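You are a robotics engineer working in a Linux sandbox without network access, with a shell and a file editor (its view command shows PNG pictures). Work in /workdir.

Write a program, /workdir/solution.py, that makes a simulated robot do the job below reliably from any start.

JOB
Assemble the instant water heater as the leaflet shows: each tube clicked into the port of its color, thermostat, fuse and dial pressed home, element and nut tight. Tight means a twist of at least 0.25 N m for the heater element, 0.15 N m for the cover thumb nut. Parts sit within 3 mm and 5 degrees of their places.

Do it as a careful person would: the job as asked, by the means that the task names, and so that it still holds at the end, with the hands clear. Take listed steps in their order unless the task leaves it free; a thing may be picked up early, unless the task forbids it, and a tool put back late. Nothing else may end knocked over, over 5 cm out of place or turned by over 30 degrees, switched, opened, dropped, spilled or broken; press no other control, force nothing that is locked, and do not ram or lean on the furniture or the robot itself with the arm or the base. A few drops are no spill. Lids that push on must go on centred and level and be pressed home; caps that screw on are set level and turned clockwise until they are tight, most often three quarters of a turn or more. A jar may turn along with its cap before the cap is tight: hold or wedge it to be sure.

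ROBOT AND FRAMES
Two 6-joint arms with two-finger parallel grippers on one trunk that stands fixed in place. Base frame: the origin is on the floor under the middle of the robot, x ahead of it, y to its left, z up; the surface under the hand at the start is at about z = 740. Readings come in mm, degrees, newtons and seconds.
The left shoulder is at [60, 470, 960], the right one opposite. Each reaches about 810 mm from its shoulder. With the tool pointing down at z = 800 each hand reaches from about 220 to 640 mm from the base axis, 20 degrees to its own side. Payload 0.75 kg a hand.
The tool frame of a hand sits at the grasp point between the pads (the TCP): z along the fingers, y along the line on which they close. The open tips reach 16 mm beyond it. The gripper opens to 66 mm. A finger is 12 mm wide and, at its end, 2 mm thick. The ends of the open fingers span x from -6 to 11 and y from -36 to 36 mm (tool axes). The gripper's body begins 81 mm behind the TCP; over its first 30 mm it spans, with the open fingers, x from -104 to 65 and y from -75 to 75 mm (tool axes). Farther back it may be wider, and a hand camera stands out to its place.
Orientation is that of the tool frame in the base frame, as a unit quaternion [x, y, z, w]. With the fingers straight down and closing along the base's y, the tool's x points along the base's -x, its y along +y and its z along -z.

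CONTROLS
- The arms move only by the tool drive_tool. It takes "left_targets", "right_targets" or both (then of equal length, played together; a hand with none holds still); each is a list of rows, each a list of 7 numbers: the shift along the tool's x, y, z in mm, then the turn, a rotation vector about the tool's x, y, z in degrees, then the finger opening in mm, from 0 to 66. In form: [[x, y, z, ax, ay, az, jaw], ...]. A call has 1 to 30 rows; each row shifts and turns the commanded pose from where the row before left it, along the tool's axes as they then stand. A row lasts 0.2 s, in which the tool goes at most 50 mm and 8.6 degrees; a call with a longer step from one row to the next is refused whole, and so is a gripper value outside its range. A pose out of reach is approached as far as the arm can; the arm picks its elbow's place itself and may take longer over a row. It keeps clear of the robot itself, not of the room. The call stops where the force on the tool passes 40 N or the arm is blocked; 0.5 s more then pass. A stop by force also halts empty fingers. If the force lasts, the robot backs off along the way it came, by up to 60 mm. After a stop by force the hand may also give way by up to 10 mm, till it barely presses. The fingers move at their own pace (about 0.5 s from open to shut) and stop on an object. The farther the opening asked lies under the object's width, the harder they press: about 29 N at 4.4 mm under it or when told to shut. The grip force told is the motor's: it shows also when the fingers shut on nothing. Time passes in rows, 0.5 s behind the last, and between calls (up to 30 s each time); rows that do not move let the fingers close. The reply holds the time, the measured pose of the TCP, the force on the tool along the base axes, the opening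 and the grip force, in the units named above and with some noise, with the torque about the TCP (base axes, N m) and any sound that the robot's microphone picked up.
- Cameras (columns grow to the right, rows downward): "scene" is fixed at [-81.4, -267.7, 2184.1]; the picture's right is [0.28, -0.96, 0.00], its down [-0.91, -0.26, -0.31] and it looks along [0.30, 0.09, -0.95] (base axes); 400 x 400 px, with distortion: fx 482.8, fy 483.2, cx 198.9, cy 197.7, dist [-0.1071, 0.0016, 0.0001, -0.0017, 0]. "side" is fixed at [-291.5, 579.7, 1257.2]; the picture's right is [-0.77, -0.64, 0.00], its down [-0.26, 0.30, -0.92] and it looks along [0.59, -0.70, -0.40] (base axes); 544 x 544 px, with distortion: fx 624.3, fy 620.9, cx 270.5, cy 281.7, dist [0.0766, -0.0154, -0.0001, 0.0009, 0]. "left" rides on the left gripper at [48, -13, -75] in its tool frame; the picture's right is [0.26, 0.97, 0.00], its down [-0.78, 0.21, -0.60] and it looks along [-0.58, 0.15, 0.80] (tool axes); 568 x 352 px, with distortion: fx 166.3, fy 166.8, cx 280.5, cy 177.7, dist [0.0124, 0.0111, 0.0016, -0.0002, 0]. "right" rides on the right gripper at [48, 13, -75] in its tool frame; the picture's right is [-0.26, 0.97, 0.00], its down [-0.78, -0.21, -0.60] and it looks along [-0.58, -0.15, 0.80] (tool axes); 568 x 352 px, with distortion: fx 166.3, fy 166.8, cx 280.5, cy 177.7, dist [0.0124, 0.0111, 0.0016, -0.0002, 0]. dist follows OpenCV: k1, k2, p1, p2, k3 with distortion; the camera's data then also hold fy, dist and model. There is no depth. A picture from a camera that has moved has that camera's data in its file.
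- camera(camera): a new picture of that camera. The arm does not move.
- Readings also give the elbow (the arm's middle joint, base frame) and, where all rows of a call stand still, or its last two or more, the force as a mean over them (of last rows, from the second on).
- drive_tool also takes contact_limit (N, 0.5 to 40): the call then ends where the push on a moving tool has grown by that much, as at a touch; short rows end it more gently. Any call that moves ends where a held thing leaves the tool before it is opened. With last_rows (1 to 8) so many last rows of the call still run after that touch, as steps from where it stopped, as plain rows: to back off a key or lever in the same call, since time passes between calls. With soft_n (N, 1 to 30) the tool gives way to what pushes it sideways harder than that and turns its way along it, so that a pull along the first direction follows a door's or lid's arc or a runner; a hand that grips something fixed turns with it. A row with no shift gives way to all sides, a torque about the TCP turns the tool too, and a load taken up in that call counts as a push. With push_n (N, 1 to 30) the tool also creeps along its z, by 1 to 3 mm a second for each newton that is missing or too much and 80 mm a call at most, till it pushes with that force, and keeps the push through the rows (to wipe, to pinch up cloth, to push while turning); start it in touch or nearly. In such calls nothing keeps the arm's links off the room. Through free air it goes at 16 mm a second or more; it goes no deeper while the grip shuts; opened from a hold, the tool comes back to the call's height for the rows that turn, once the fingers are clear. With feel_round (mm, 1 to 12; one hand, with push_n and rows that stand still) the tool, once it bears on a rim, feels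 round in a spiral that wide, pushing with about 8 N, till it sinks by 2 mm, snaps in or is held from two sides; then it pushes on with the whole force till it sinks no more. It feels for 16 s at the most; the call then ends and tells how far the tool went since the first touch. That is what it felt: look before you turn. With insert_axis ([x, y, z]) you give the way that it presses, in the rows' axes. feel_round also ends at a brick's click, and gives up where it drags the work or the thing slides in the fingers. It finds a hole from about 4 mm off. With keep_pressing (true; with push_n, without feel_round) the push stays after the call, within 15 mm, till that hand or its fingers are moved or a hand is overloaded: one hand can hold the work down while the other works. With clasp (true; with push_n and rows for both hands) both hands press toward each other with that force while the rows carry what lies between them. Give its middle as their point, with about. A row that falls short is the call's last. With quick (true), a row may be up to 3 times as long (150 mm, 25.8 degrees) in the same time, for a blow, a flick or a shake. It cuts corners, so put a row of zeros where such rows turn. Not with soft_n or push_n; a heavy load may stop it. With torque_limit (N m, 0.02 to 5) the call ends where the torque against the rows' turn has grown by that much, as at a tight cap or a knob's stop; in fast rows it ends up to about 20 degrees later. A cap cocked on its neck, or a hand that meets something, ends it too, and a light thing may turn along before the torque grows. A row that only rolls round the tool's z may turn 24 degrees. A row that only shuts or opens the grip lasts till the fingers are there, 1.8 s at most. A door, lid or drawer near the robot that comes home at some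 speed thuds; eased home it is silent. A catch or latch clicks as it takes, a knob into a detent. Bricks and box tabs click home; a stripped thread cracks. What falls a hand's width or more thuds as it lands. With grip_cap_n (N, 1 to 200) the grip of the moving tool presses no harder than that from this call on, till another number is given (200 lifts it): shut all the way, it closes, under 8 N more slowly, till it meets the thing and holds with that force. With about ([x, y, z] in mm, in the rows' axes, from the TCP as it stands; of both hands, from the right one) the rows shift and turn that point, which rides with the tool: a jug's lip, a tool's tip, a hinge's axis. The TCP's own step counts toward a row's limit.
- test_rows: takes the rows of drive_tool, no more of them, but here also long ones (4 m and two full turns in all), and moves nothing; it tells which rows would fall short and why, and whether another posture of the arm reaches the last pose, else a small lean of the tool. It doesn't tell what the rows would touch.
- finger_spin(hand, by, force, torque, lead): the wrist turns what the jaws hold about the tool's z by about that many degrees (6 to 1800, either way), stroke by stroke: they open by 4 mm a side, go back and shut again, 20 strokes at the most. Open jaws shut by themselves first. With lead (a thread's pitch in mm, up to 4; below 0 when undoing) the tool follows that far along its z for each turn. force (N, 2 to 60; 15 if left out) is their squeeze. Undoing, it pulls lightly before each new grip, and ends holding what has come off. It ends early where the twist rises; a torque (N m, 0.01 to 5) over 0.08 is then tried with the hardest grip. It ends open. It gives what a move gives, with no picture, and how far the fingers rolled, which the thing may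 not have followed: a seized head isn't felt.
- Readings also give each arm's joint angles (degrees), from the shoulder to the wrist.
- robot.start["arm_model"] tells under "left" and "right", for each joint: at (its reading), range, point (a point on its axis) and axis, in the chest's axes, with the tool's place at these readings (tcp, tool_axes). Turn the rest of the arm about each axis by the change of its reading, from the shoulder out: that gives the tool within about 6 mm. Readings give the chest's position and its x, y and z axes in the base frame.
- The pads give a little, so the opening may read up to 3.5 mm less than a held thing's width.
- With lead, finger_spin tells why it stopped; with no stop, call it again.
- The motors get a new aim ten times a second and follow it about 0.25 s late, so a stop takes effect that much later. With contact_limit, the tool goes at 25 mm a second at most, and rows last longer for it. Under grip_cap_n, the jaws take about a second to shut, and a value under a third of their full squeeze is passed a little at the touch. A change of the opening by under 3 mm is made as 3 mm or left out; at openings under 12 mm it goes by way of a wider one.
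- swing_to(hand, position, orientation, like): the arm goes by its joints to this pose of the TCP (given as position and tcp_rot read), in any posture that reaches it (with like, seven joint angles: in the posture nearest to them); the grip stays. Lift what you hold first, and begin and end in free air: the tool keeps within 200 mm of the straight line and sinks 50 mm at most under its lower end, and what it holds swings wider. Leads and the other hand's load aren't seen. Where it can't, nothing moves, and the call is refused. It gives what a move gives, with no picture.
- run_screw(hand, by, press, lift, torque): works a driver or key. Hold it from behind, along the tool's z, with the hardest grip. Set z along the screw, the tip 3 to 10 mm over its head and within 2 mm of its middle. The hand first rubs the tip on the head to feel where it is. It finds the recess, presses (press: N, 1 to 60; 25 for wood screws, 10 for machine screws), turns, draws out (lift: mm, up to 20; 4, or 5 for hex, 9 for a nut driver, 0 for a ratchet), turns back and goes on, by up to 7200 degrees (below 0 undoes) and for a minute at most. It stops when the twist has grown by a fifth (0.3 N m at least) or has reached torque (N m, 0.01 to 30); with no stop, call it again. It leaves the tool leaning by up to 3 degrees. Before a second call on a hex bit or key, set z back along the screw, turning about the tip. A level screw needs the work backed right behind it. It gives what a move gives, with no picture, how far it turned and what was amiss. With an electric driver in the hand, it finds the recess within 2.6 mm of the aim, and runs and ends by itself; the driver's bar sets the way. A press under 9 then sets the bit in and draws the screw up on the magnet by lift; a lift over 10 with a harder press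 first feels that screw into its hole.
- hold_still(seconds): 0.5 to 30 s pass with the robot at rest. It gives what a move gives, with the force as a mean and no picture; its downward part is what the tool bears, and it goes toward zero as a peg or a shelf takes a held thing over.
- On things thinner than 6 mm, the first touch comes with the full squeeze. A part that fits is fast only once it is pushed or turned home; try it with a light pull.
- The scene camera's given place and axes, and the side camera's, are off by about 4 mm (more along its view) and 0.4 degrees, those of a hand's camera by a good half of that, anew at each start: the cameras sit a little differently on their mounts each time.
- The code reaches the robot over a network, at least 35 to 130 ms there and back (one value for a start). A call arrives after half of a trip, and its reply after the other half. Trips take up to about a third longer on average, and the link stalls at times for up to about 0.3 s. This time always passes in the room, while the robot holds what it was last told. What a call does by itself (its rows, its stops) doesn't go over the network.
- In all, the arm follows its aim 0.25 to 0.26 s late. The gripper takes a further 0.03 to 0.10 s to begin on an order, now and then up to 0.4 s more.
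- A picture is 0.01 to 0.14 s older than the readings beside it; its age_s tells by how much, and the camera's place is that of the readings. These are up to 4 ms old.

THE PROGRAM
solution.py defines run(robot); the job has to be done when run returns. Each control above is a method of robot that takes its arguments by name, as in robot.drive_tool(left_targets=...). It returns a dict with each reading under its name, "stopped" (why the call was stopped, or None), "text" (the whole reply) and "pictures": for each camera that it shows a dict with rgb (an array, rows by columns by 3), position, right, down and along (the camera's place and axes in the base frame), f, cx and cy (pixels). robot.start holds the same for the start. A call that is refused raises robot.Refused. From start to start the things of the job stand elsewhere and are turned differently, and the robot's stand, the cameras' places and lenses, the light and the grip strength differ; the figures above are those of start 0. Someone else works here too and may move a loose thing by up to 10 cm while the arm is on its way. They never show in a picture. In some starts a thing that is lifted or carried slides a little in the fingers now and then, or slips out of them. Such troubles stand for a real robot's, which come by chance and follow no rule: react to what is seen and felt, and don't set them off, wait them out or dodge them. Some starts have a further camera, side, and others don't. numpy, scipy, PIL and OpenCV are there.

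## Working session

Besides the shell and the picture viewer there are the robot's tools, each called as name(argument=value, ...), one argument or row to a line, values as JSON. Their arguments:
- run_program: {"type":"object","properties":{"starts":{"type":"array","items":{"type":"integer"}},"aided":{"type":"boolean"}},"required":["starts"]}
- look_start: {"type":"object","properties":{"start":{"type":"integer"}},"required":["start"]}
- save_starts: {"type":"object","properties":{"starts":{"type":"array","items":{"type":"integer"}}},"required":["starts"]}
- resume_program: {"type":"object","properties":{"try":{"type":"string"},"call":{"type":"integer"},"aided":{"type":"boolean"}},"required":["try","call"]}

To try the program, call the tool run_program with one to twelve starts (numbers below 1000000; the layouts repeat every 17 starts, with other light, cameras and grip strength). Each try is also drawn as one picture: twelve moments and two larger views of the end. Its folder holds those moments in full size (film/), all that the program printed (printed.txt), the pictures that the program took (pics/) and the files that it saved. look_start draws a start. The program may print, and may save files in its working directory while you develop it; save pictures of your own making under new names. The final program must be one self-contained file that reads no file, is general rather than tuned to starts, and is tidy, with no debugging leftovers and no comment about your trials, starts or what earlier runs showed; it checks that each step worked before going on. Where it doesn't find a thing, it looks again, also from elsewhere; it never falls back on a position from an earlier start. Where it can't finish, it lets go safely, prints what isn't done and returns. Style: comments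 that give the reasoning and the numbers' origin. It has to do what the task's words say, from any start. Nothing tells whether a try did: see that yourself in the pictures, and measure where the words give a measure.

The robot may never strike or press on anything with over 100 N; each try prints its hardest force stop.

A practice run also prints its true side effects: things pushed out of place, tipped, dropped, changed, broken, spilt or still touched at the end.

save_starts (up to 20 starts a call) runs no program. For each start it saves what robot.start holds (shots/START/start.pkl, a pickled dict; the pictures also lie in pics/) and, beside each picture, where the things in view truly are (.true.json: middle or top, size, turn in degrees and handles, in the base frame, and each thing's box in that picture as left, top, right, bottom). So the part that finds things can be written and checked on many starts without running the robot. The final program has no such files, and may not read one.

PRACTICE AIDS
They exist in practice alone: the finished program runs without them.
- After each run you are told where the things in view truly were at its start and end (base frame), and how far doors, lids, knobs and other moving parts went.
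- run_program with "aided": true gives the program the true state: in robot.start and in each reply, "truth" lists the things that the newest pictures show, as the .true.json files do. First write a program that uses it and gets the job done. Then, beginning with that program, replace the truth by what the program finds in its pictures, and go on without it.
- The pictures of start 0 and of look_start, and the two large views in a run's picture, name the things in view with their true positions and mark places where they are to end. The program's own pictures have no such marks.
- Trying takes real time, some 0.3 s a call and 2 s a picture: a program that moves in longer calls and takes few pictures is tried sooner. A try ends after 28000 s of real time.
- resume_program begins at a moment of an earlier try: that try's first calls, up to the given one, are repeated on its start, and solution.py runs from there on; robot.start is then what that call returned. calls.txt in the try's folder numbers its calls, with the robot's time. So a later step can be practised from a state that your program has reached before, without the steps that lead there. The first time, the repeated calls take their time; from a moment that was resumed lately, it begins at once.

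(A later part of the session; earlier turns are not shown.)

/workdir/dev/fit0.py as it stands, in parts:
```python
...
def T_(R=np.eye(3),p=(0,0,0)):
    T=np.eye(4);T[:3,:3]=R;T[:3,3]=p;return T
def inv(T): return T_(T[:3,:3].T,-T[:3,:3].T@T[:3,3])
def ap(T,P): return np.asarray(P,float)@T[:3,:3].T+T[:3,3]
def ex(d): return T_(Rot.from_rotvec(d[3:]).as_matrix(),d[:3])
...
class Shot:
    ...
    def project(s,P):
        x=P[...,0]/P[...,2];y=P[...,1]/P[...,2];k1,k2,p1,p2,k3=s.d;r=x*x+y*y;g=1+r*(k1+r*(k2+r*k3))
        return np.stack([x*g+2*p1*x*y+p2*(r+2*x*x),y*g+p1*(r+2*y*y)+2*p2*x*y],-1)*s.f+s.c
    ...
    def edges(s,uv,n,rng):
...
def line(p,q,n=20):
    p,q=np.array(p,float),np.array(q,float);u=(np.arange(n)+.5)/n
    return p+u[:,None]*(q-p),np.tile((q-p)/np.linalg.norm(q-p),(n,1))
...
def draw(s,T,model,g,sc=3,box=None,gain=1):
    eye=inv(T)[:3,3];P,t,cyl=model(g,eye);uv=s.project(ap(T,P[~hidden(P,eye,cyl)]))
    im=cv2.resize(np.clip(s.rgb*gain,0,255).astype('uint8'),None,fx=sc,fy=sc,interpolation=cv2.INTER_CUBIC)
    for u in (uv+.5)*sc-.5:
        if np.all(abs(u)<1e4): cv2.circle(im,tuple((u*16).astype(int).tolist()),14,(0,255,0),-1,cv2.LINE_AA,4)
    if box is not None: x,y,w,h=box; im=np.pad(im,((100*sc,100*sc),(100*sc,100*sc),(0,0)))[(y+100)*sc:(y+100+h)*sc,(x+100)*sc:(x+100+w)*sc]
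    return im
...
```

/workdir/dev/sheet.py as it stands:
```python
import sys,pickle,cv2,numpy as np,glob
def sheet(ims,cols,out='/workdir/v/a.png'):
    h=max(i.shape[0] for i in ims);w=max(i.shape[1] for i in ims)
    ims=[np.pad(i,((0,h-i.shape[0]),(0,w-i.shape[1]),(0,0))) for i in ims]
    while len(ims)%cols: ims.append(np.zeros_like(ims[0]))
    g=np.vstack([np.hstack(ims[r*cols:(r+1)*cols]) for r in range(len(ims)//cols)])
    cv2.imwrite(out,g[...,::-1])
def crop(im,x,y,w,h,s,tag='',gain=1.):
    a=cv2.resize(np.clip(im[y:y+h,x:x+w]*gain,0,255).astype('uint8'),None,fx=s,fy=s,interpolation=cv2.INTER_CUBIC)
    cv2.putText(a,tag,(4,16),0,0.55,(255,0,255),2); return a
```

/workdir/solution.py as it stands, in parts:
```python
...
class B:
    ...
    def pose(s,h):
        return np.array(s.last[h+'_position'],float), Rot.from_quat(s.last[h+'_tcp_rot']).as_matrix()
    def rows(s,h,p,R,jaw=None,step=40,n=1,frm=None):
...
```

View /workdir/v/a.png

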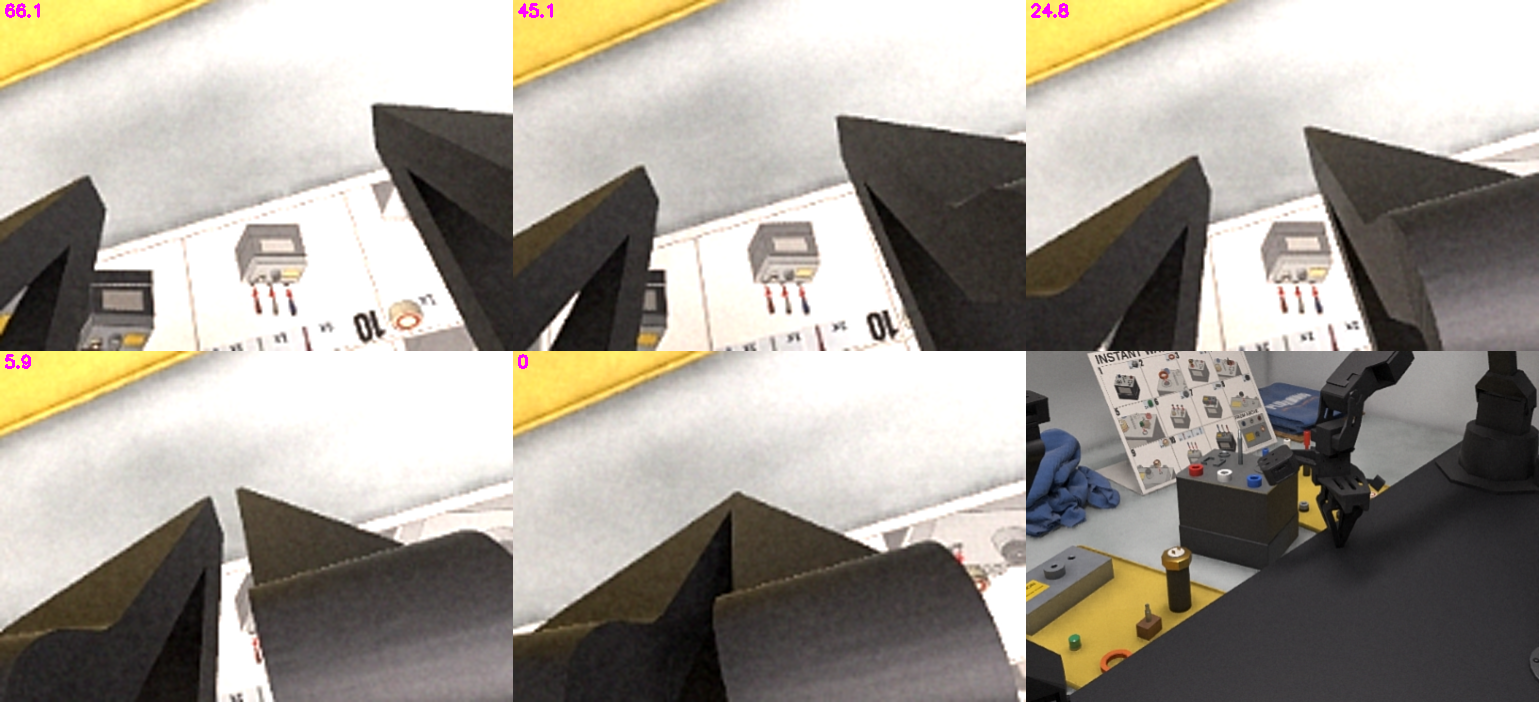

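```bash
cd /workdir/dev; cat > fing.py <<'E'
from fit0 import *
from sheet import *
np.set_printoptions(suppress=True,linewidth=200,precision=2)
L=pickle.load(open('../runs/005_start0/log.pkl','rb'))
J=[(Shot(r['pictures'][c]),r['move']['right_grip_width']) for t,c,r in L if t=='jaw']
print([w for s,w in J])
M=T_(Rot.from_matrix([[-0.2566,-0.7746,-0.578],[0.9665,-0.2056,-0.1535],[0.0,-0.5981,0.8014]]).as_matrix(),[48.18,12.87,-75.41])
M=M@ex(np.r_[2.3,1,-4.3,np.radians([.02,.32,.24])]);print(M[:3,3])
def P(k,x,y): return np.array([(x-513*(k%3)+.5)/2.7-.5+190,(y-351*(k//3)+.5)/2.7-.5+90])
W=[66.1,45.1,24.8,5.9,0]
obs={'far+':(-1,[(0,89,175),(1,643,166),(2,1198,155),(3,210,496)]),'far-':(-1,[(0,105,208),(1,659,200),(2,1211,189),(3,224,533)]),
'near+':(1,[(0,373,103),(1,837,115),(2,1304,127),(3,237,487)]),'near-':(1,[(0,377,146),(1,842,158),(2,1312,170)])}
s=J[0][0]
for n,(sg,o) in obs.items():
    r=least_squares(lambda X:np.concatenate([s.project(ap(inv(M),X+[0,sg*W[k]/2,0]))-P(k,x,y) for k,x,y in o]),[0,0,16]);print(n,r.x,abs(r.fun).max())
sheet([crop(s.rgb,0,0,568,352,1.35,str(w),1.8) for s,w in (J[0],J[2],J[4],J[5])],2)
E
python3 fing.py
```

```text
[66.1, 54.9, 45.1, 35.0, 24.8, 15.0, 5.9, 0.0]
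[ 49.3   15.55 -79.45]
far+ [ 8.39  0.12 15.07] 0.28252041221378477
far- [-0.12  0.8  12.98] 0.4545619717469265
near+ [ 8.96  0.66 14.54] 0.3553682747515836
near- [-0.25  0.14 11.95] 0.4599773285395372
```

View /workdir/v/a.png

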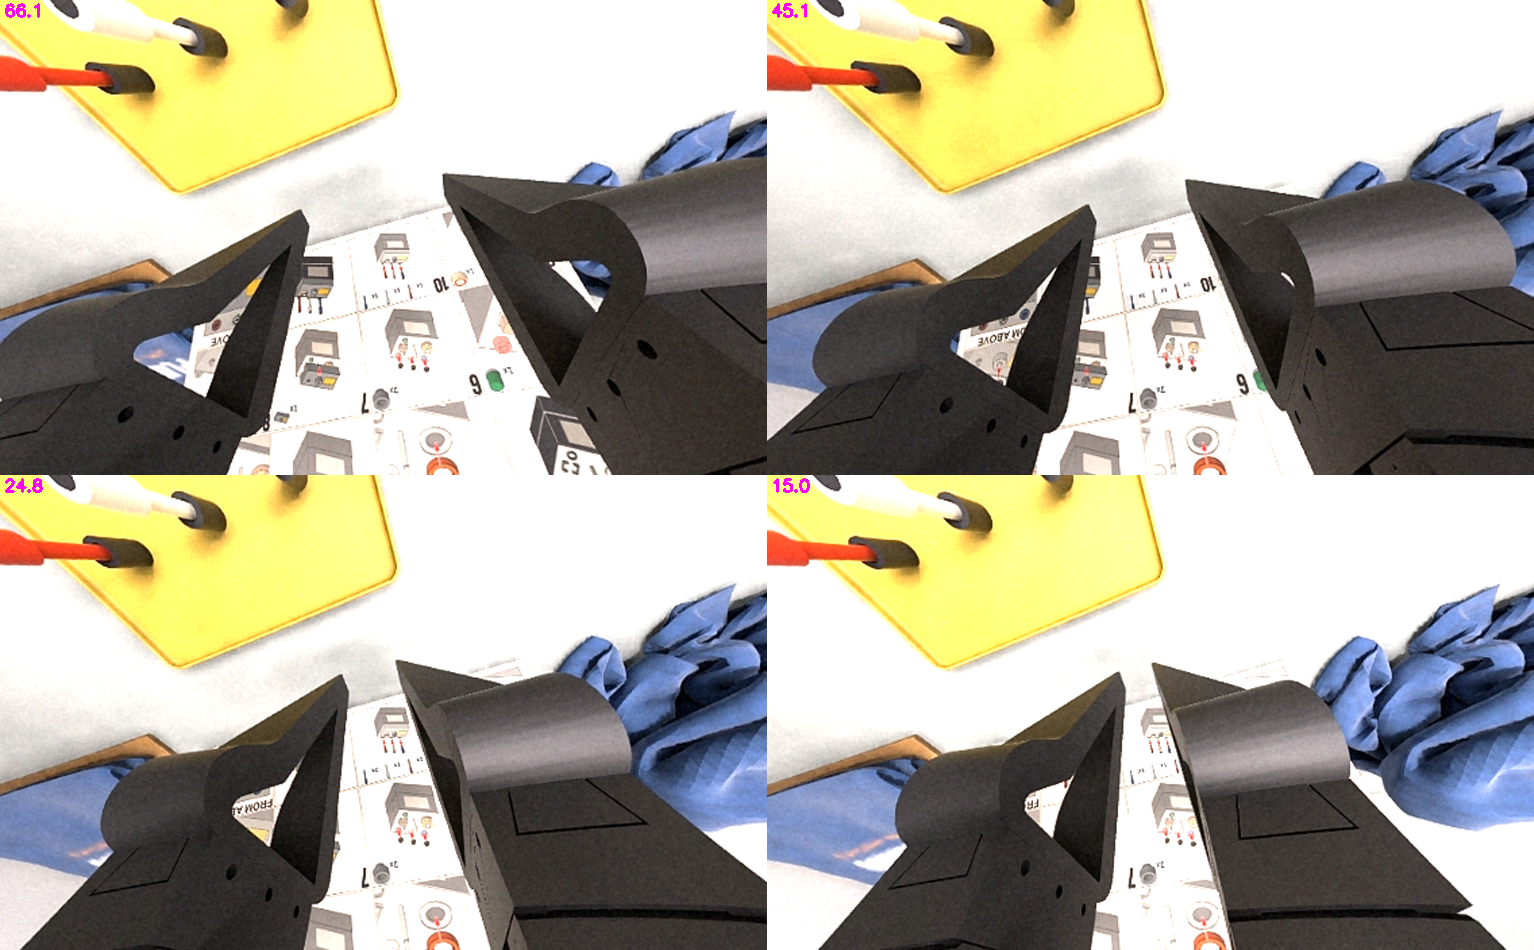

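```bash
cd /workdir/dev; cat >> fing.py <<'E'
print('---')
M[:3,3]+=[0,-0.4,1.0]
def P2(x,y): return (np.array([x,y])+.5)/1.35-.5
obs={'P1':[(66.1,527,213),(45.1,481,227),(24.8,427,240)],'P2':[(66.1,580,199),(45.1,518,213),(24.8,437,228),(15,413,238)],'P3':[(45.1,673,180),(24.8,560,197),(15,513,205)],
'P4':[(45.1,748,260),(24.8,632,270),(15,585,275)],'C':[(66.1,560,400),(45.1,516,410),(24.8,470,420)],'D':[(66.1,615,186),(45.1,553,200),(24.8,495,210),(15,463,215)],'R':[(15,703,432),(24.8,775,410)]}
for n,o in obs.items():
    r=least_squares(lambda X:np.concatenate([s.project(ap(inv(M),X+[0,w/2,0]))-P2(x,y) for w,x,y in o]),[0,0,-10]);print(n,r.x,abs(r.fun).max())
# line model by edges
def fmodel(g,w):
    o=[]
    for sg in(1,-1):
        y=lambda d:sg*(w/2+d)
        A=(g['ax'],y(g['d0']),g['az']);B=(g['bx'],y(g['d0']),g['bz'])
        o+=[line(A,B,8),line(B,(g['cx'],y(g['d0']),-15),16),line((g['ax'],y(g['d1']),g['az']),(g['dx'],y(g['dy']),0),16)]
    return np.vstack([k[0] for k in o]),np.vstack([k[1] for k in o])
g=dict(ax=8.7,az=16,bx=-.2,bz=13.6,cx=-8,d0=0,d1=.5,dx=12,dy=10)
names=list(g);x=np.array([g[k] for k in names]+[0])
for rng in(8,5,3,2,1.5):
    O=[]
    for s,w in J[:3]:
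        P,t=fmodel(dict(zip(names,x)),w);P=P+[0,x[-1],0];uv=s.project(ap(inv(M),P));u2=s.project(ap(inv(M),P+.1*t))-uv;n=np.c_[-u2[:,1],u2[:,0]];n/=np.linalg.norm(n,axis=1)[:,None]
        d,m=s.edges(uv,n,rng);O.append((uv+d[:,None]*n,n,m>30))
    f=lambda x:np.concatenate([(((s.project(ap(inv(M),fmodel(dict(zip(names,x)),w)[0]+[0,x[-1],0]))-e)*n).sum(1))[ok] for (s,w),(e,n,ok) in zip(J,O)])
    r=least_squares(f,x,loss='cauchy',f_scale=rng/4);x=r.x
print(dict(zip(names,x.round(2))),x[-1],np.median(abs(r.fun)),len(r.fun))
ims=[]
for s,w in J[:4]:
    g=dict(zip(names,x));ims.append(draw(s,inv(M),lambda g,e:(fmodel(g,w)[0]+[0,x[-1],0],0,[]),g,3,(160,100,260,130),1.5))
sheet(ims,2)
E
python3 fing.py | sed -n '/---/,$p'
```

```text
---
P1 [ 18.32   6.21 -38.44] 3.3529631712975174
P2 [ 26.71   7.75 -47.94] 7.318278253593007
P3 [ 32.53  19.97 -54.88] 3.8810867164407057
P4 [ 21.62  28.06 -57.9 ] 2.897485377575663
C [-23.86   7.54 -58.32] 5.203469625075456
D [ 22.47  18.9  -39.99] 2.8675492254955657
R [ 11.22  32.87 -69.29] 9.336056420959153
{'ax': np.float64(8.75), 'az': np.float64(16.49), 'bx': np.float64(-1.62), 'bz': np.float64(16.36), 'cx': np.float64(-7.37), 'd0': np.float64(0.34), 'd1': np.float64(0.15), 'dx': np.float64(12.29), 'dy': np.float64(7.45)} -0.25951481058055265 0.11609346538235983 225
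```

View /workdir/v/a.png

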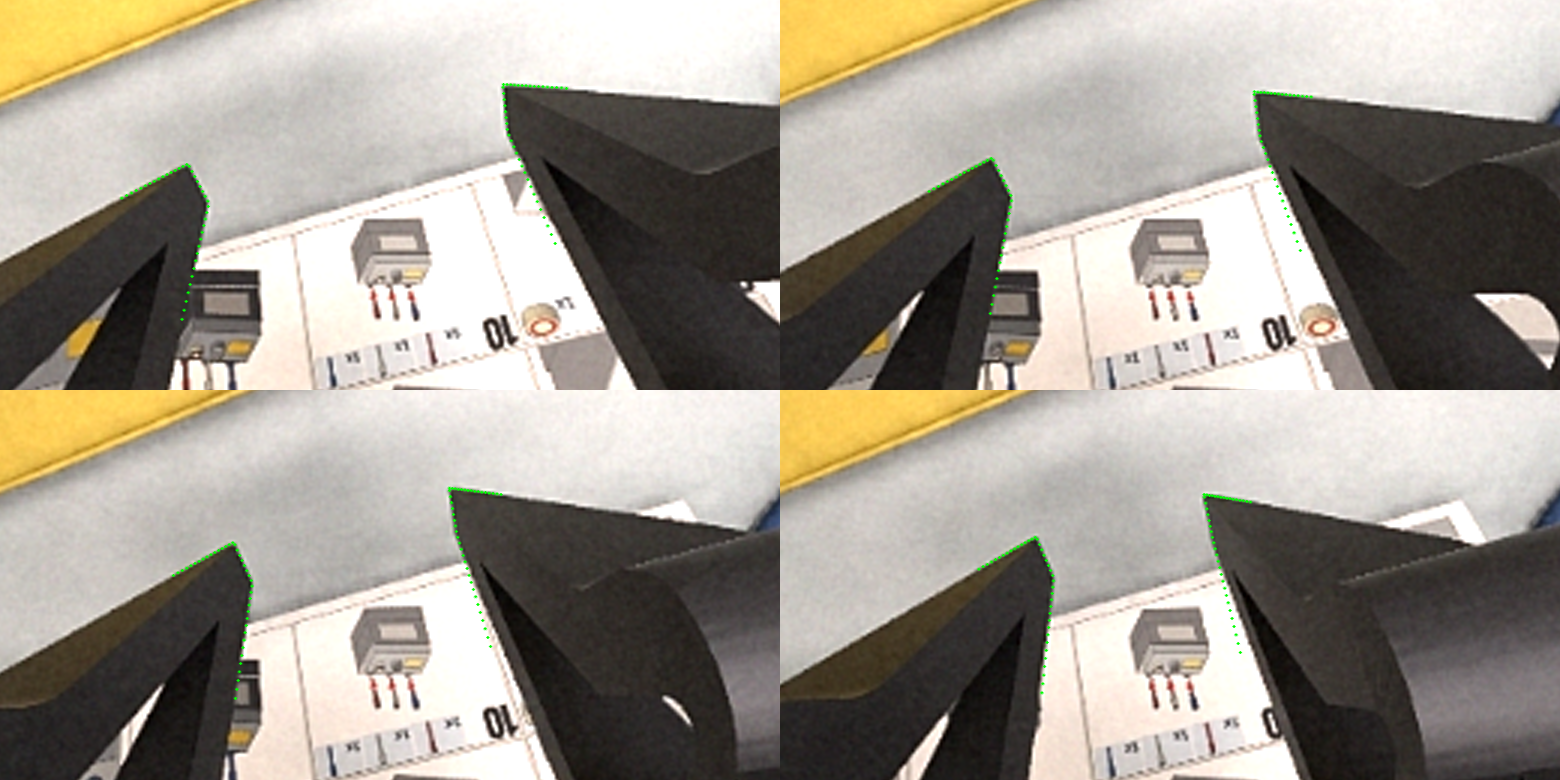

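```bash
cd /workdir/dev; sed -i "s/line(B,(g\['cx'\],y(g\['d0'\]),-15),16)/line(B,(g['cx'],y(g['cy']),-15),16)/; s/cx=-8,d0=0/cx=-11,cy=3,d0=0/" fing.py; python3 fing.py | sed -n '/---/,$p' | tail -1
```

```text
{'ax': np.float64(8.93), 'az': np.float64(15.68), 'bx': np.float64(-1.28), 'bz': np.float64(15.51), 'cx': np.float64(-11.64), 'cy': np.float64(2.82), 'd0': np.float64(0.02), 'd1': np.float64(0.64), 'dx': np.float64(12.28), 'dy': np.float64(7.41)} -0.26516511039941776 0.09576189792295582 231
```

```bash
mkdir -p /workdir/src; cd /workdir/src; cat > a_geom.py <<'E'
import itertools

import cv2
import numpy as np
from scipy.optimize import least_squares
from scipy.spatial import ConvexHull
from scipy.spatial.transform import Rotation


class Trouble(Exception):
    """A step did not work; the text says what was seen or felt."""


# ---------------------------------------------------------------- poses
# Poses are 4 x 4 matrices in mm; angles are in degrees throughout.

def pose(axes=np.eye(3), origin=(0, 0, 0)):
    matrix = np.eye(4)
    matrix[:3, :3], matrix[:3, 3] = axes, origin
    return matrix


def inverse(matrix):
    return pose(matrix[:3, :3].T, -matrix[:3, :3].T @ matrix[:3, 3])


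def carry(matrix, points):
    return np.asarray(points, float) @ matrix[:3, :3].T + matrix[:3, 3]


def about_y(angle):
    c, s = np.cos(np.radians(angle)), np.sin(np.radians(angle))
    return np.array([[c, 0, s], [0, 1, 0], [-s, 0, c]])


def about_z(angle):
    c, s = np.cos(np.radians(angle)), np.sin(np.radians(angle))
    return np.array([[c, -s, 0], [s, c, 0], [0, 0, 1]])


def upright(origin, yaw=0):
    return pose(about_z(yaw), origin)


def shifted(matrix, x=0, y=0, z=0):
    return pose(matrix[:3, :3], matrix[:3, 3] + [x, y, z])


def from_twist(twist):
    """The pose of a shift and a rotation vector."""
    return pose(cv2.Rodrigues(np.radians(np.array(twist[3:], float)))[0], twist[:3])


def to_twist(matrix):
    return np.r_[matrix[:3, 3], Rotation.from_matrix(matrix[:3, :3]).as_rotvec(degrees=True)]


def heading(vector):
    return np.degrees(np.arctan2(vector[1], vector[0]))


def wrapped(angle, period=360):
    return (angle + period / 2) % period - period / 2


def tool_axes(yaw, lean=0):
    """Fingers down with the camera on the side opposite to `yaw`; `lean` swings the
    fingertips toward `yaw`. The closing line stays level, so a held part stays upright."""
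    return about_z(yaw) @ about_y(180 - lean)


# ---------------------------------------------------------------- shapes

def ring(radius, z, x=0, y=0, count=None, start=0):
    """Points round a level circle, about 2 mm apart unless a count is given."""
    count = count or int(np.clip(np.pi * radius, 16, 48))
    angles = np.radians(start + np.arange(count) * 360 / count)
    return np.c_[x + radius * np.cos(angles), y + radius * np.sin(angles), np.full(count, z)]


def rectangle(length, width, z, x=0, y=0):
    return np.array([[x + a * length / 2, y + b * width / 2, z] for a, b in ((1, 1), (-1, 1), (-1, -1), (1, -1))])


def segment(start, end, spacing=2.0):
    """Points and directions along a straight edge, clear of its corners."""
    start, way = np.array(start, float), np.subtract(end, start)
    length = np.linalg.norm(way)
    count = int(np.clip(length / spacing, 2, 40))
    shares = (np.arange(count) + 1) / (count + 1)
    return np.c_[start + shares[:, None] * way, np.tile(way / length, (count, 1))]


def solid(points):
    """The convex hull of points as planes (normal, offset); inside is negative."""
    return np.unique(ConvexHull(points).equations.round(6), axis=0)


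def placed(solids, matrix):
    return [planes @ inverse(matrix) for planes in solids]


def screened(points, eye, solids, margin):
    """Which points have one of the solids, grown by `margin`, between them and the eye."""
    hidden = np.zeros(len(points), bool)
    for planes in solids:
        height = points @ planes[:, :3].T + planes[:, 3] - margin
        slope = (eye - points) @ planes[:, :3].T
        crossing = -height / np.where(np.abs(slope) < 1e-9, 1e-9, slope)
        enters = np.where(slope < 0, crossing, 0).max(1)
        leaves = np.where(slope >= 0, crossing, 1).min(1)
        hidden |= np.maximum(enters, 0) < np.minimum(leaves, 1)
    return hidden


class Shape:
    """A thing's edges (to measure it), solids (what it hides) and colours (to find it)."""

    def __init__(self):
        self.edges = np.zeros((0, 6))
        self.drums, self.solids, self.patches = [], [], []

    def circle(self, radius, z, x=0, y=0):
        points = ring(radius, z, x, y)
        tangents = np.cross([0, 0, 1], points - [x, y, z]) / radius
        self.edges = np.r_[self.edges, np.c_[points, tangents]]
        return self

    def polygon(self, corners):
        sides = [segment(a, b) for a, b in zip(corners, np.roll(corners, -1, 0))]
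        self.edges = np.vstack([self.edges] + sides)
        return self

    def drum(self, radius, foot, top, x=0, y=0, rims=(True, True)):
        """An upright cylinder; `rims` tells whether its foot and its top show as edges."""
        for z in itertools.compress((foot, top), rims):
            self.circle(radius, z, x, y)
        self.drums.append((radius, foot, top, x, y))
        self.solids.append(solid(np.r_[ring(radius, foot, x, y, 20), ring(radius, top, x, y, 20)]))
        return self

    def prism(self, corners, foot, with_foot=True):
        below = corners * [1, 1, 0] + [0, 0, foot]
        self.polygon(corners)
        if with_foot:
            self.polygon(below)
            self.edges = np.vstack([self.edges] + [segment(a, b) for a, b in zip(corners, below)])
        self.solids.append(solid(np.r_[corners, below]))
        return self

    def patch(self, colour, points, present=True):
        """Points that have this colour, or (just outside the thing) that have not."""
        self.patches.append((colour, np.array(points, float), present))
        return self

    def outline(self, eye):
        """The edge points, with their directions, that the thing shows to this eye."""
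        edges = [self.edges]
        for radius, foot, top, x, y in self.drums:
            towards = eye[:2] - [x, y]
            if np.hypot(*towards) > 2 * radius and top - foot > 4:
                spread = np.degrees(np.arccos(radius / np.hypot(*towards)))
                for side in (-spread, spread):
                    low = ring(radius, foot, x, y, 1, heading(towards) + side)[0]
                    edges.append(segment(low, low + [0, 0, top - foot]))
        edges = np.vstack(edges)
        return edges[~screened(edges[:, :3], eye, self.solids, -0.15)]
E
cat > c_see.py <<'E'


# ---------------------------------------------------------------- seeing

class Picture:
    """A picture with its lens, its camera's pose and the solids that stand in the view."""

    def __init__(self, data):
        self.rgb = data["rgb"].astype(np.float32)
        self.focal = np.array([data["f"], data.get("fy", data["f"])])
        self.centre = np.array([data["cx"], data["cy"]])
        self.dist = np.array(data.get("dist", np.zeros(5)), float)
        axes = np.array([data["right"], data["down"], data["along"]]).T
        self.camera = pose(Rotation.from_matrix(axes).as_matrix(), data["position"])
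        self.joints = self.tool = None
        self.screens = []

    def pixels(self, points):
        """Where points (base frame) show, by OpenCV's lens model."""
        local = carry(inverse(self.camera), points)
        depth = np.maximum(local[..., 2], 1)
        x, y = np.clip(local[..., 0] / depth, -3, 3), np.clip(local[..., 1] / depth, -3, 3)
        k1, k2, p1, p2, k3 = self.dist
        r2 = x * x + y * y
        gain = 1 + r2 * (k1 + r2 * (k2 + r2 * k3))
        bent = [x * gain + 2 * p1 * x * y + p2 * (r2 + 2 * x * x), y * gain + p1 * (r2 + 2 * y * y) + 2 * p2 * x * y]
        return np.stack(bent, -1) * self.focal + self.centre

    def shows(self, points, screens=()):
        pixels = self.pixels(points)
        inside = ((pixels > 4) & (pixels < np.array(self.rgb.shape[1::-1]) - 5)).all(1)
        inside[inside] = ~screened(points[inside], self.camera[:3, 3], [*self.screens, *screens], 1.2)
        return inside

    def edges_near(self, pixels, normals, span):
        """For each pixel, the offset along its normal to the best colour step within `span`,
        and that step's strength. Near steps are preferred to strong ones farther off."""
        offsets = np.arange(-span - 1, span + 1.01, 0.5)
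        along = normals[:, ::-1] * [-1, 1]
        grid = pixels[:, None] + offsets[:, None] * normals[:, None]
        profile = 0
        for aside in (-0.7, 0, 0.7):
            spots = (grid + aside * along[:, None]).astype(np.float32)
            profile += cv2.remap(self.rgb, spots, None, cv2.INTER_CUBIC, borderMode=cv2.BORDER_REPLICATE) / 3
        steps = np.linalg.norm(profile[:, 2:] - profile[:, :-2], axis=2)
        before, middle, after = steps[:, :-2], steps[:, 1:-1], steps[:, 2:]
        peaks = middle * (middle >= before) * (middle > after)
        best = (np.sqrt(peaks) * np.exp(-(offsets[2:-2] / span) ** 2)).argmax(1)
        at = np.arange(len(best)), best
        fine = (before[at] - after[at]) / (before[at] - 2 * middle[at] + after[at] - 1e-6) / 4
        return offsets[2:-2][best] + np.clip(fine, -0.5, 0.5), peaks[at]


class Match:
    """A measured pose: `count` edge points were in view, the share `support` lay on edges."""

    def __init__(self, place, support, count, spread):
        self.place, self.support, self.count, self.spread = place, support, count, spread


FAINTEST_EDGE = 8      # grey levels a pixel; the cameras' grain reaches about half of that


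def measure(shape, guess, sigma, pictures, spans=(4, 3, 2, 1.5), screens=(), start=np.zeros(6)):
    """Move the shape till its edges lie on those in the pictures.

    `sigma` is how far it may be from `guess` (mm and degrees, in its own axes). Each pass
    looks `span` pixels to both sides of the drawn edges and takes robust Gauss-Newton steps.
    """
    twist = np.array(start, float)
    prior = np.diag(1 / np.maximum(sigma, 1e-3) ** 2)
    for span in spans:
        place, found, count = guess @ from_twist(twist), [], 0
        for picture in pictures:
            edges = shape.outline(carry(inverse(place), picture.camera[:3, 3]))
            edges = edges[picture.shows(carry(place, edges[:, :3]), screens)]
            if len(edges):
                pixels = picture.pixels(carry(place, edges[:, :3]))
                along = picture.pixels(carry(place, edges[:, :3] + 0.1 * edges[:, 3:])) - pixels
                normals = along[:, ::-1] * [-1, 1] / (np.linalg.norm(along, axis=1)[:, None] + 1e-9)
                offset, strength = picture.edges_near(pixels, normals, span)
                keep = strength > FAINTEST_EDGE
                found.append((picture, edges[keep, :3], (pixels + offset[:, None] * normals)[keep], normals[keep]))
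                count += len(edges)
        if count < 12:
            return Match(guess, 0, count, np.array(sigma, float))

        def misses(trial):
            moved = guess @ from_twist(trial)
            return np.concatenate([((picture.pixels(carry(moved, points)) - seen) * normals).sum(1)
                                   for picture, points, seen, normals in found])

        miss = misses(twist)
        slopes = np.array([misses(twist + step) - miss for step in 0.01 * np.eye(6)]).T / 0.01
        for _ in range(4):
            # Neighbouring points err alike, so each counts as good to 0.7 px only.
            weight = 1 / (1 + (4 * miss / span) ** 2) / 0.7 ** 2
            information = slopes.T @ (weight[:, None] * slopes) + prior
            step = np.linalg.solve(information, slopes.T @ (weight * miss) + prior @ twist)
            twist, miss = twist - step, miss - slopes @ step
    spread = np.sqrt(np.diag(np.linalg.inv(information)))
    return Match(guess @ from_twist(twist), np.sum(np.abs(miss) < 0.7) / count, count, spread)


def measure_widely(shape, guess, sigma, pictures, starts, spans=(4, 3, 2, 1.5), screens=()):
    """The best supported of several measurements that begin at different twists."""
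    matches = [measure(shape, guess, sigma, pictures, spans, screens, start) for start in starts]
    return max(matches, key=lambda match: match.support * np.sqrt(match.count))
E
cat > d_arm.py <<'E'


# ---------------------------------------------------------------- the arms

# The fingers as a hand's camera shows them (tool axes; y from the pad outward): the tip's
# two corners and the edges that run back from them, then the hulls of tip and root.
TIP_Z, TIP_FRONT, TIP_BACK = 16.0, 8.9, -1.3
FINGER_EDGES = [((TIP_FRONT, 0, TIP_Z), (TIP_BACK, 0, 15.8)),
                ((TIP_BACK, 0, 15.8), (-11.6, 2.8, -14.7)),
                ((TIP_FRONT, 0.6, TIP_Z), (12.3, 7.4, 0.3))]
FINGER_HULLS = [[(TIP_FRONT, 0, TIP_Z), (TIP_FRONT, 0.7, TIP_Z), (TIP_BACK, 0, TIP_Z), (TIP_BACK, 0.7, TIP_Z),
                 (19, 5, -39), (21, 25, -40), (-27, 7, -59), (-27, 32, -59)],
                [(19, 5, -39), (27, 7, -47), (32, 7, -55), (19, 29, -39), (27, 29, -47), (32, 29, -55),
                 (-27, 7, -59), (-27, 36, -59), (20, 7, -72), (20, 36, -72)]]
OPEN = 66

# Half the band, joint by joint, in which friction holds a joint still while its aim moves,
# and how far an aim leads its joint at rest, from slow moves to and fro.
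FRICTION = np.array([0.35, 0.8, 0.6, 0.22, 0.22, 0.18])
SAG = np.array([0, -0.9, 0.5, 0, -0.4, 0])


def finger_points(points, opening, side):
    return (np.array(points, float) + [0, opening / 2, 0]) * [1, side, 1]


class Arm:
    """One arm. Goals are true poses of the tool: `offsets` and `base` turn readings into them.

    The joints run from the shoulder out: waist, shoulder, elbow, forearm roll, wrist, tool roll.
    """

    def __init__(self, robot, side):
        self.robot, self.side = robot, side
        model = robot.start["arm_model"][side]
        points = np.array(model["point"])
        self.shoulder = points[1] + robot.start["chest position"]
        upper = points[3] - points[1]
        self.lengths = [np.linalg.norm(v) for v in (upper, points[5] - points[3], model["tcp"] - points[5])]
        # The upper arm is cranked: it leans this much when the shoulder reads zero.
        outward = (points[5] - points[1])[:2] / np.linalg.norm((points[5] - points[1])[:2])
        self.crank = np.degrees(np.arctan2(upper[:2] @ outward, upper[2])) - model["at"][1]
        self.limits = np.delete(model["range"], 2, 0)
        self.offsets, self.base = np.zeros(6), np.zeros(3)
        self.lead, self.jaw, self.heard = SAG.copy(), OPEN, []
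        self.note(robot.start)
        self.aim = self.joints.copy()
        self.mount = self.read_mount = inverse(self.forward(self.joints)) @ Picture(robot.start["pictures"][side]).camera

    # ---- kinematics

    def forward(self, joints):
        waist = about_z(joints[0])
        forearm = waist @ about_y(joints[1] + joints[2])
        axes = forearm @ about_z(joints[3]) @ about_y(joints[4]) @ about_z(joints[5])
        links = np.array([(waist @ about_y(joints[1] + self.crank))[:, 2], forearm[:, 2], axes[:, 2]])
        return pose(axes, self.shoulder + self.lengths @ links)

    def backward(self, tool):
        """The joints (elbow up, wrist bent down) for a pose; the arm straightens toward one too far."""
        upper, fore, hand = self.lengths
        wrist = tool[:3, 3] - hand * tool[:3, 2] - self.shoulder
        reach = min(np.linalg.norm(wrist), upper + fore)
        bend = np.arccos(np.clip((reach ** 2 - upper ** 2 - fore ** 2) / (2 * upper * fore), -1, 1))
        rise = np.arctan2(np.hypot(*wrist[:2]), wrist[2]) - np.arctan2(fore * np.sin(bend), upper + fore * np.cos(bend))
        rest = (about_z(heading(wrist)) @ about_y(np.degrees(rise + bend))).T @ tool[:3, :3]
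        return np.array([heading(wrist), np.degrees(rise) - self.crank, np.degrees(bend) + self.crank,
                         heading(rest[:, 2]), np.degrees(np.arccos(np.clip(rest[2, 2], -1, 1))),
                         heading(rest[2] * [-1, 1, 0])])

    def true_pose(self, joints):
        return shifted(self.forward(joints + self.offsets), *self.base)

    def joints_for(self, tool):
        return self.backward(shifted(tool, *-self.base)) - self.offsets

    def reaches(self, tool, bend=24):
        """Whether the pose leaves the joints room, and the elbow `bend` short of straight."""
        joints = self.joints_for(tool)
        room = np.minimum(joints - self.limits[:, 0], self.limits[:, 1] - joints)
        return room.min() > 5 and joints[2] - self.crank > bend and joints[4] > 12

    def jacobian(self, joints, point=(0, 0, 0)):
        """How a point of the tool moves (mm) for a degree of each joint."""
        here = carry(self.true_pose(joints), point)
        return np.array([carry(self.true_pose(joints + step), point) - here for step in 0.01 * np.eye(6)]).T / 0.01

    @property
    def tool(self):
        return self.true_pose(self.joints)

    # ---- moving

    def note(self, reply):
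        self.reply = reply
        axes = Rotation.from_quat(reply[self.side + "_tcp_rot"]).as_matrix()
        self.joints = self.backward(pose(axes, reply[self.side + "_position"]))
        self.opening = reply[self.side + "_grip_width"]

    def send(self, aims, **options):
        """Play one row to each of these joint aims."""
        poses = [self.forward(joints) for joints in [self.aim, *aims]]
        rows = [[*to_twist(inverse(a) @ b).tolist(), float(self.jaw)] for a, b in zip(poses, poses[1:])]
        for first in range(0, len(rows), 30):
            self.note(self.robot.drive_tool(**{self.side + "_targets": rows[first:first + 30]}, **options))
            if self.reply["stopped"] or "out of reach" in self.reply["text"]:
                self.aim = self.joints + self.lead
                return False
        self.aim = np.array(aims[-1])
        return True

    def line(self, start, goal, pace):
        """Joint angles, one a row, that take the TCP straight to the goal, easing in and out."""
        origin, end = self.true_pose(start)[:3, 3], self.joints_for(goal)
        turn = np.abs(end - start)
        # A row may turn 8.6 degrees; the eased profile peaks at 1.5 times its mean.
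        rows = int(1.5 * max(np.linalg.norm(goal[:3, 3] - origin) / pace, turn[[0, 3, 5]].sum() / 7, turn[4] / 7)) + 2
        shares = np.arange(1, rows + 1) / rows
        return [self.joints_for(pose(self.true_pose(start + s * (end - start))[:3, :3], origin + s * (goal[:3, 3] - origin)))
                for s in shares ** 2 * (3 - 2 * shares)]

    def move(self, *goals, pace=35, settle=False):
        """Go through the goals in straight lines, at up to `pace` mm a row.

        Each aim leads its joint by the friction band, so that all joints start together.
        """
        path = [self.joints]
        for goal in goals:
            path += self.line(path[-1], goal, pace)
        aims = [b + self.lead + FRICTION * np.clip((b - a) / 0.1, -1, 1) for a, b in zip(path, path[1:])]
        aims = aims + (self.shaking(path[-1] + self.lead) if settle else [])
        done = self.send(aims)
        if done and settle:
            self.lead = self.aim - self.joints
        return done

    @staticmethod
    def shaking(aim, joints=(1, 1, -1, 1, -1, 1), rows=16):
        """Aims that swing about `aim` ever less: the joints end in the middle of their friction bands."""
        return [aim + FRICTION * joints * size * (-1) ** row for row, size in enumerate(np.linspace(2.4, 0.7, rows))] + [aim]

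    def grip(self, opening, **options):
        self.jaw = opening
        self.send([self.aim] * 2, **options)

    # ---- looking

    def look(self):
        picture = Picture(self.robot.camera(camera=self.side)["pictures"][self.side])
        # The camera's pose is given with more digits than the tool's.
        self.joints = picture.joints = self.backward(picture.camera @ inverse(self.read_mount))
        picture.opening = self.opening
        return self.corrected(picture)

    def corrected(self, picture):
        picture.tool = self.true_pose(picture.joints)
        picture.camera = picture.tool @ self.mount
        hulls = [solid(finger_points(hull, picture.opening, side)) for hull in FINGER_HULLS for side in (1, -1)]
        picture.screens = placed(hulls, picture.tool)
        return picture

    def find_fingers(self, picture):
        """Set the camera's place on the hand by where the open fingertips show."""
        tips = Shape()
        tips.edges = np.vstack([segment(*finger_points(edge, picture.opening, side), spacing=1)
                                for edge in FINGER_EDGES for side in (1, -1)])
        picture.screens = []
        starts = [(x, y, 0, 0, 0, 0) for x in (-4, 0, 4) for y in (-3, 0, 3)]
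        match = measure_widely(tips, picture.tool, (4, 4, 4, 0, 0, 0), [picture], starts, (6, 4, 3, 2, 1.5))
        if match.support > 0.7:
            self.mount = inverse(match.place) @ picture.camera
        self.corrected(picture)
        return match.support > 0.7

    def calibrate(self, sightings, landmark, known):
        """Fit joint offsets and the camera's seat so that all (picture, pose seen) of one
        upright thing agree. Returns that thing's pose, which stays as it is if `known`."""
        seen = [(picture.joints, inverse(picture.camera) @ place) for picture, place in sightings]
        mount = self.mount

        def adopt(values):
            self.offsets, self.base, self.mount = values[:6], values[6:9], mount @ from_twist(values[9:15])
            return landmark @ upright(values[15:18], values[18])

        # What is likely beforehand: the wrist is off by degrees, the strong joints by less;
        # the fingertips fix the camera's place to 0.3 mm and the task gives its turn.
        likely = np.r_[0.7, 0.7, 0.7, 3, 3, 4, [3] * 3, [0.3] * 3, [0.3] * 3, [0.01 if known else 30] * 4]

        def errors(values):
            thing = adopt(values)
            twists = [to_twist(inverse(thing) @ self.true_pose(joints) @ self.mount @ place) for joints, place in seen]
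            return np.r_[np.ravel(np.array(twists) / ([0.6] * 3 + [0.2] * 3)), values / likely]

        result = least_squares(errors, np.r_[self.offsets, self.base, np.zeros(13)], loss="soft_l1", f_scale=2)
        return adopt(result.x)
E
cat > b_parts.py <<'E'


# ---------------------------------------------------------------- the things
PORTS = {"blue": (-55, 48), "white": (0, 48), "red": (55, 48)}
HOLE, STUD = (-46.9, -19.4), (6, -20)


def case_shape():
    shape = Shape().polygon(rectangle(172, 132, 0)).circle(13.3, 0, *HOLE)
    shape.drum(3.95, 0, 47, *STUD, rims=(False, False)).circle(3.1, 57.1, *STUD)
    for x, y in PORTS.values():
        shape.drum(12, 0, 11.7, x, y).circle(6.55, 11.7, x, y)
    return shape
E
cat > ../dev/dbg.py <<'E'


import pickle, time
np.set_printoptions(suppress=True, linewidth=200, precision=2)
LOG = []
def truth(reply, name):
    return [t for t in reply.get("truth", []) if t["name"] == name]
def tpose(t, z=None):
    return upright([t["centre"][0], t["centre"][1], t["foot_top_z"][0] if z is None else z], t["yaw"])
def keep(tag, pic, **k):
    pic.rgb8 = pic.rgb.astype("uint8"); d = dict(pic.__dict__); del d["rgb"]
    LOG.append((tag, d, k))
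def dump():
    pickle.dump(LOG, open("log.pkl", "wb"))
E
cat > ../dev/exp.py <<'E'
def survey(arm, case, views, known):
    S=[]
    for k,(yaw,lean,out,side,z) in enumerate(views):
        head=heading(case[:3,3]-arm.shoulder)
        p=case[:3,3]+about_z(head)@[out,side,z]
        goal=pose(tool_axes(head+yaw,lean),p)
        while not arm.reaches(goal): goal=shifted(goal,*(about_z(head)@[-5,0,0]))
        arm.move(goal)
        pic=arm.look()
        if k==0: print('fingers',arm.find_fingers(pic),to_twist(inverse(arm.read_mount)@arm.mount))
        if k==0:
            starts=[(x,y,0,0,0,0) for x in(-24,-12,0,12,24) for y in(-24,-12,0,12,24)]
            m=measure_widely(case_shape(),case,(20,20,10,5,5,8),[pic],starts,(10,8,6,4,3,2,1.5))
        else: m=measure_widely(case_shape(),case,(10,10,5,3,3,3),[pic],[(x,y,0,0,0,0) for x in(-6,0,6) for y in(-6,0,6)],(6,4,3,2,1.5))
        print(arm.side,arm.joints,round(m.support,2),m.count,m.spread,to_twist(inverse(case)@m.place))
        keep('cal',pic,place=m.place)
        if m.support>.5:
            S.append((pic,m.place));mount=arm.mount
            case=arm.calibrate(S,case,known)
            S=[(p,q) for p,q in S]
    print('offsets',arm.offsets,arm.base,to_twist(inverse(arm.read_mount)@arm.mount),case[:3,3],heading(case[:3,0]))
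    return case
def run(robot):
    L,R=Arm(robot,'left'),Arm(robot,'right')
    print(R.crank,R.lengths,R.joints,robot.start['right_joint angles'],L.joints,robot.start['left_joint angles'])
    case=tpose(truth(robot.start,'instant heater case')[0],882)
    L.move(shifted(L.tool,z=1050-L.tool[2,3]),pose(tool_axes(-30),(330,300,1000)))
    case=survey(R,case,[(0,0,10,0,130),(70,0,0,20,110),(-70,0,0,-20,110),(0,30,40,0,110),(0,0,-100,0,100)],False)
    R.move(pose(tool_axes(30),(300,-330,1000)))
    survey(L,case,[(0,20,0,0,140),(0,35,20,0,120),(50,15,-20,20,120),(-50,15,-20,-20,120),(0,0,-150,0,100)],True)
    L.move(pose(tool_axes(-30),(330,300,1000)))
    # overviews and close views for colours and part geometry
    for arm,c,names in((L,'heater tray',['heater gasket','thermal fuse','thermostat','heater element','wiring cover']),(R,'tube tray',['port collet','cover thumb nut','thermostat dial','blue inlet tube','white vent tube','red outlet tube'])):
        T=robot.camera(camera=arm.side)
        sg=1 if arm is L else -1
        for p in((330,170,960),(480,190,960)) if arm is L else((330,-370,960),(480,-370,960)):
            arm.move(pose(tool_axes(0),p));pic=arm.look();keep('over',pic,truth=robot.camera(camera='scene')['truth'] if p[0]==330 else None)
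    dump()
E
cat > ../dev/mk.sh <<'E'
#!/bin/bash
cd /workdir
if [ "$1" = final ]; then cat src/[a-z]_*.py > solution.py; else cat src/[a-z]_*.py dev/dbg.py dev/${1:-exp}.py > solution.py; fi
python3 -m py_compile solution.py && cat src/[a-z]_*.py > dev/core.py
E
chmod +x ../dev/mk.sh; ../dev/mk.sh
```

```text
(no output)
```

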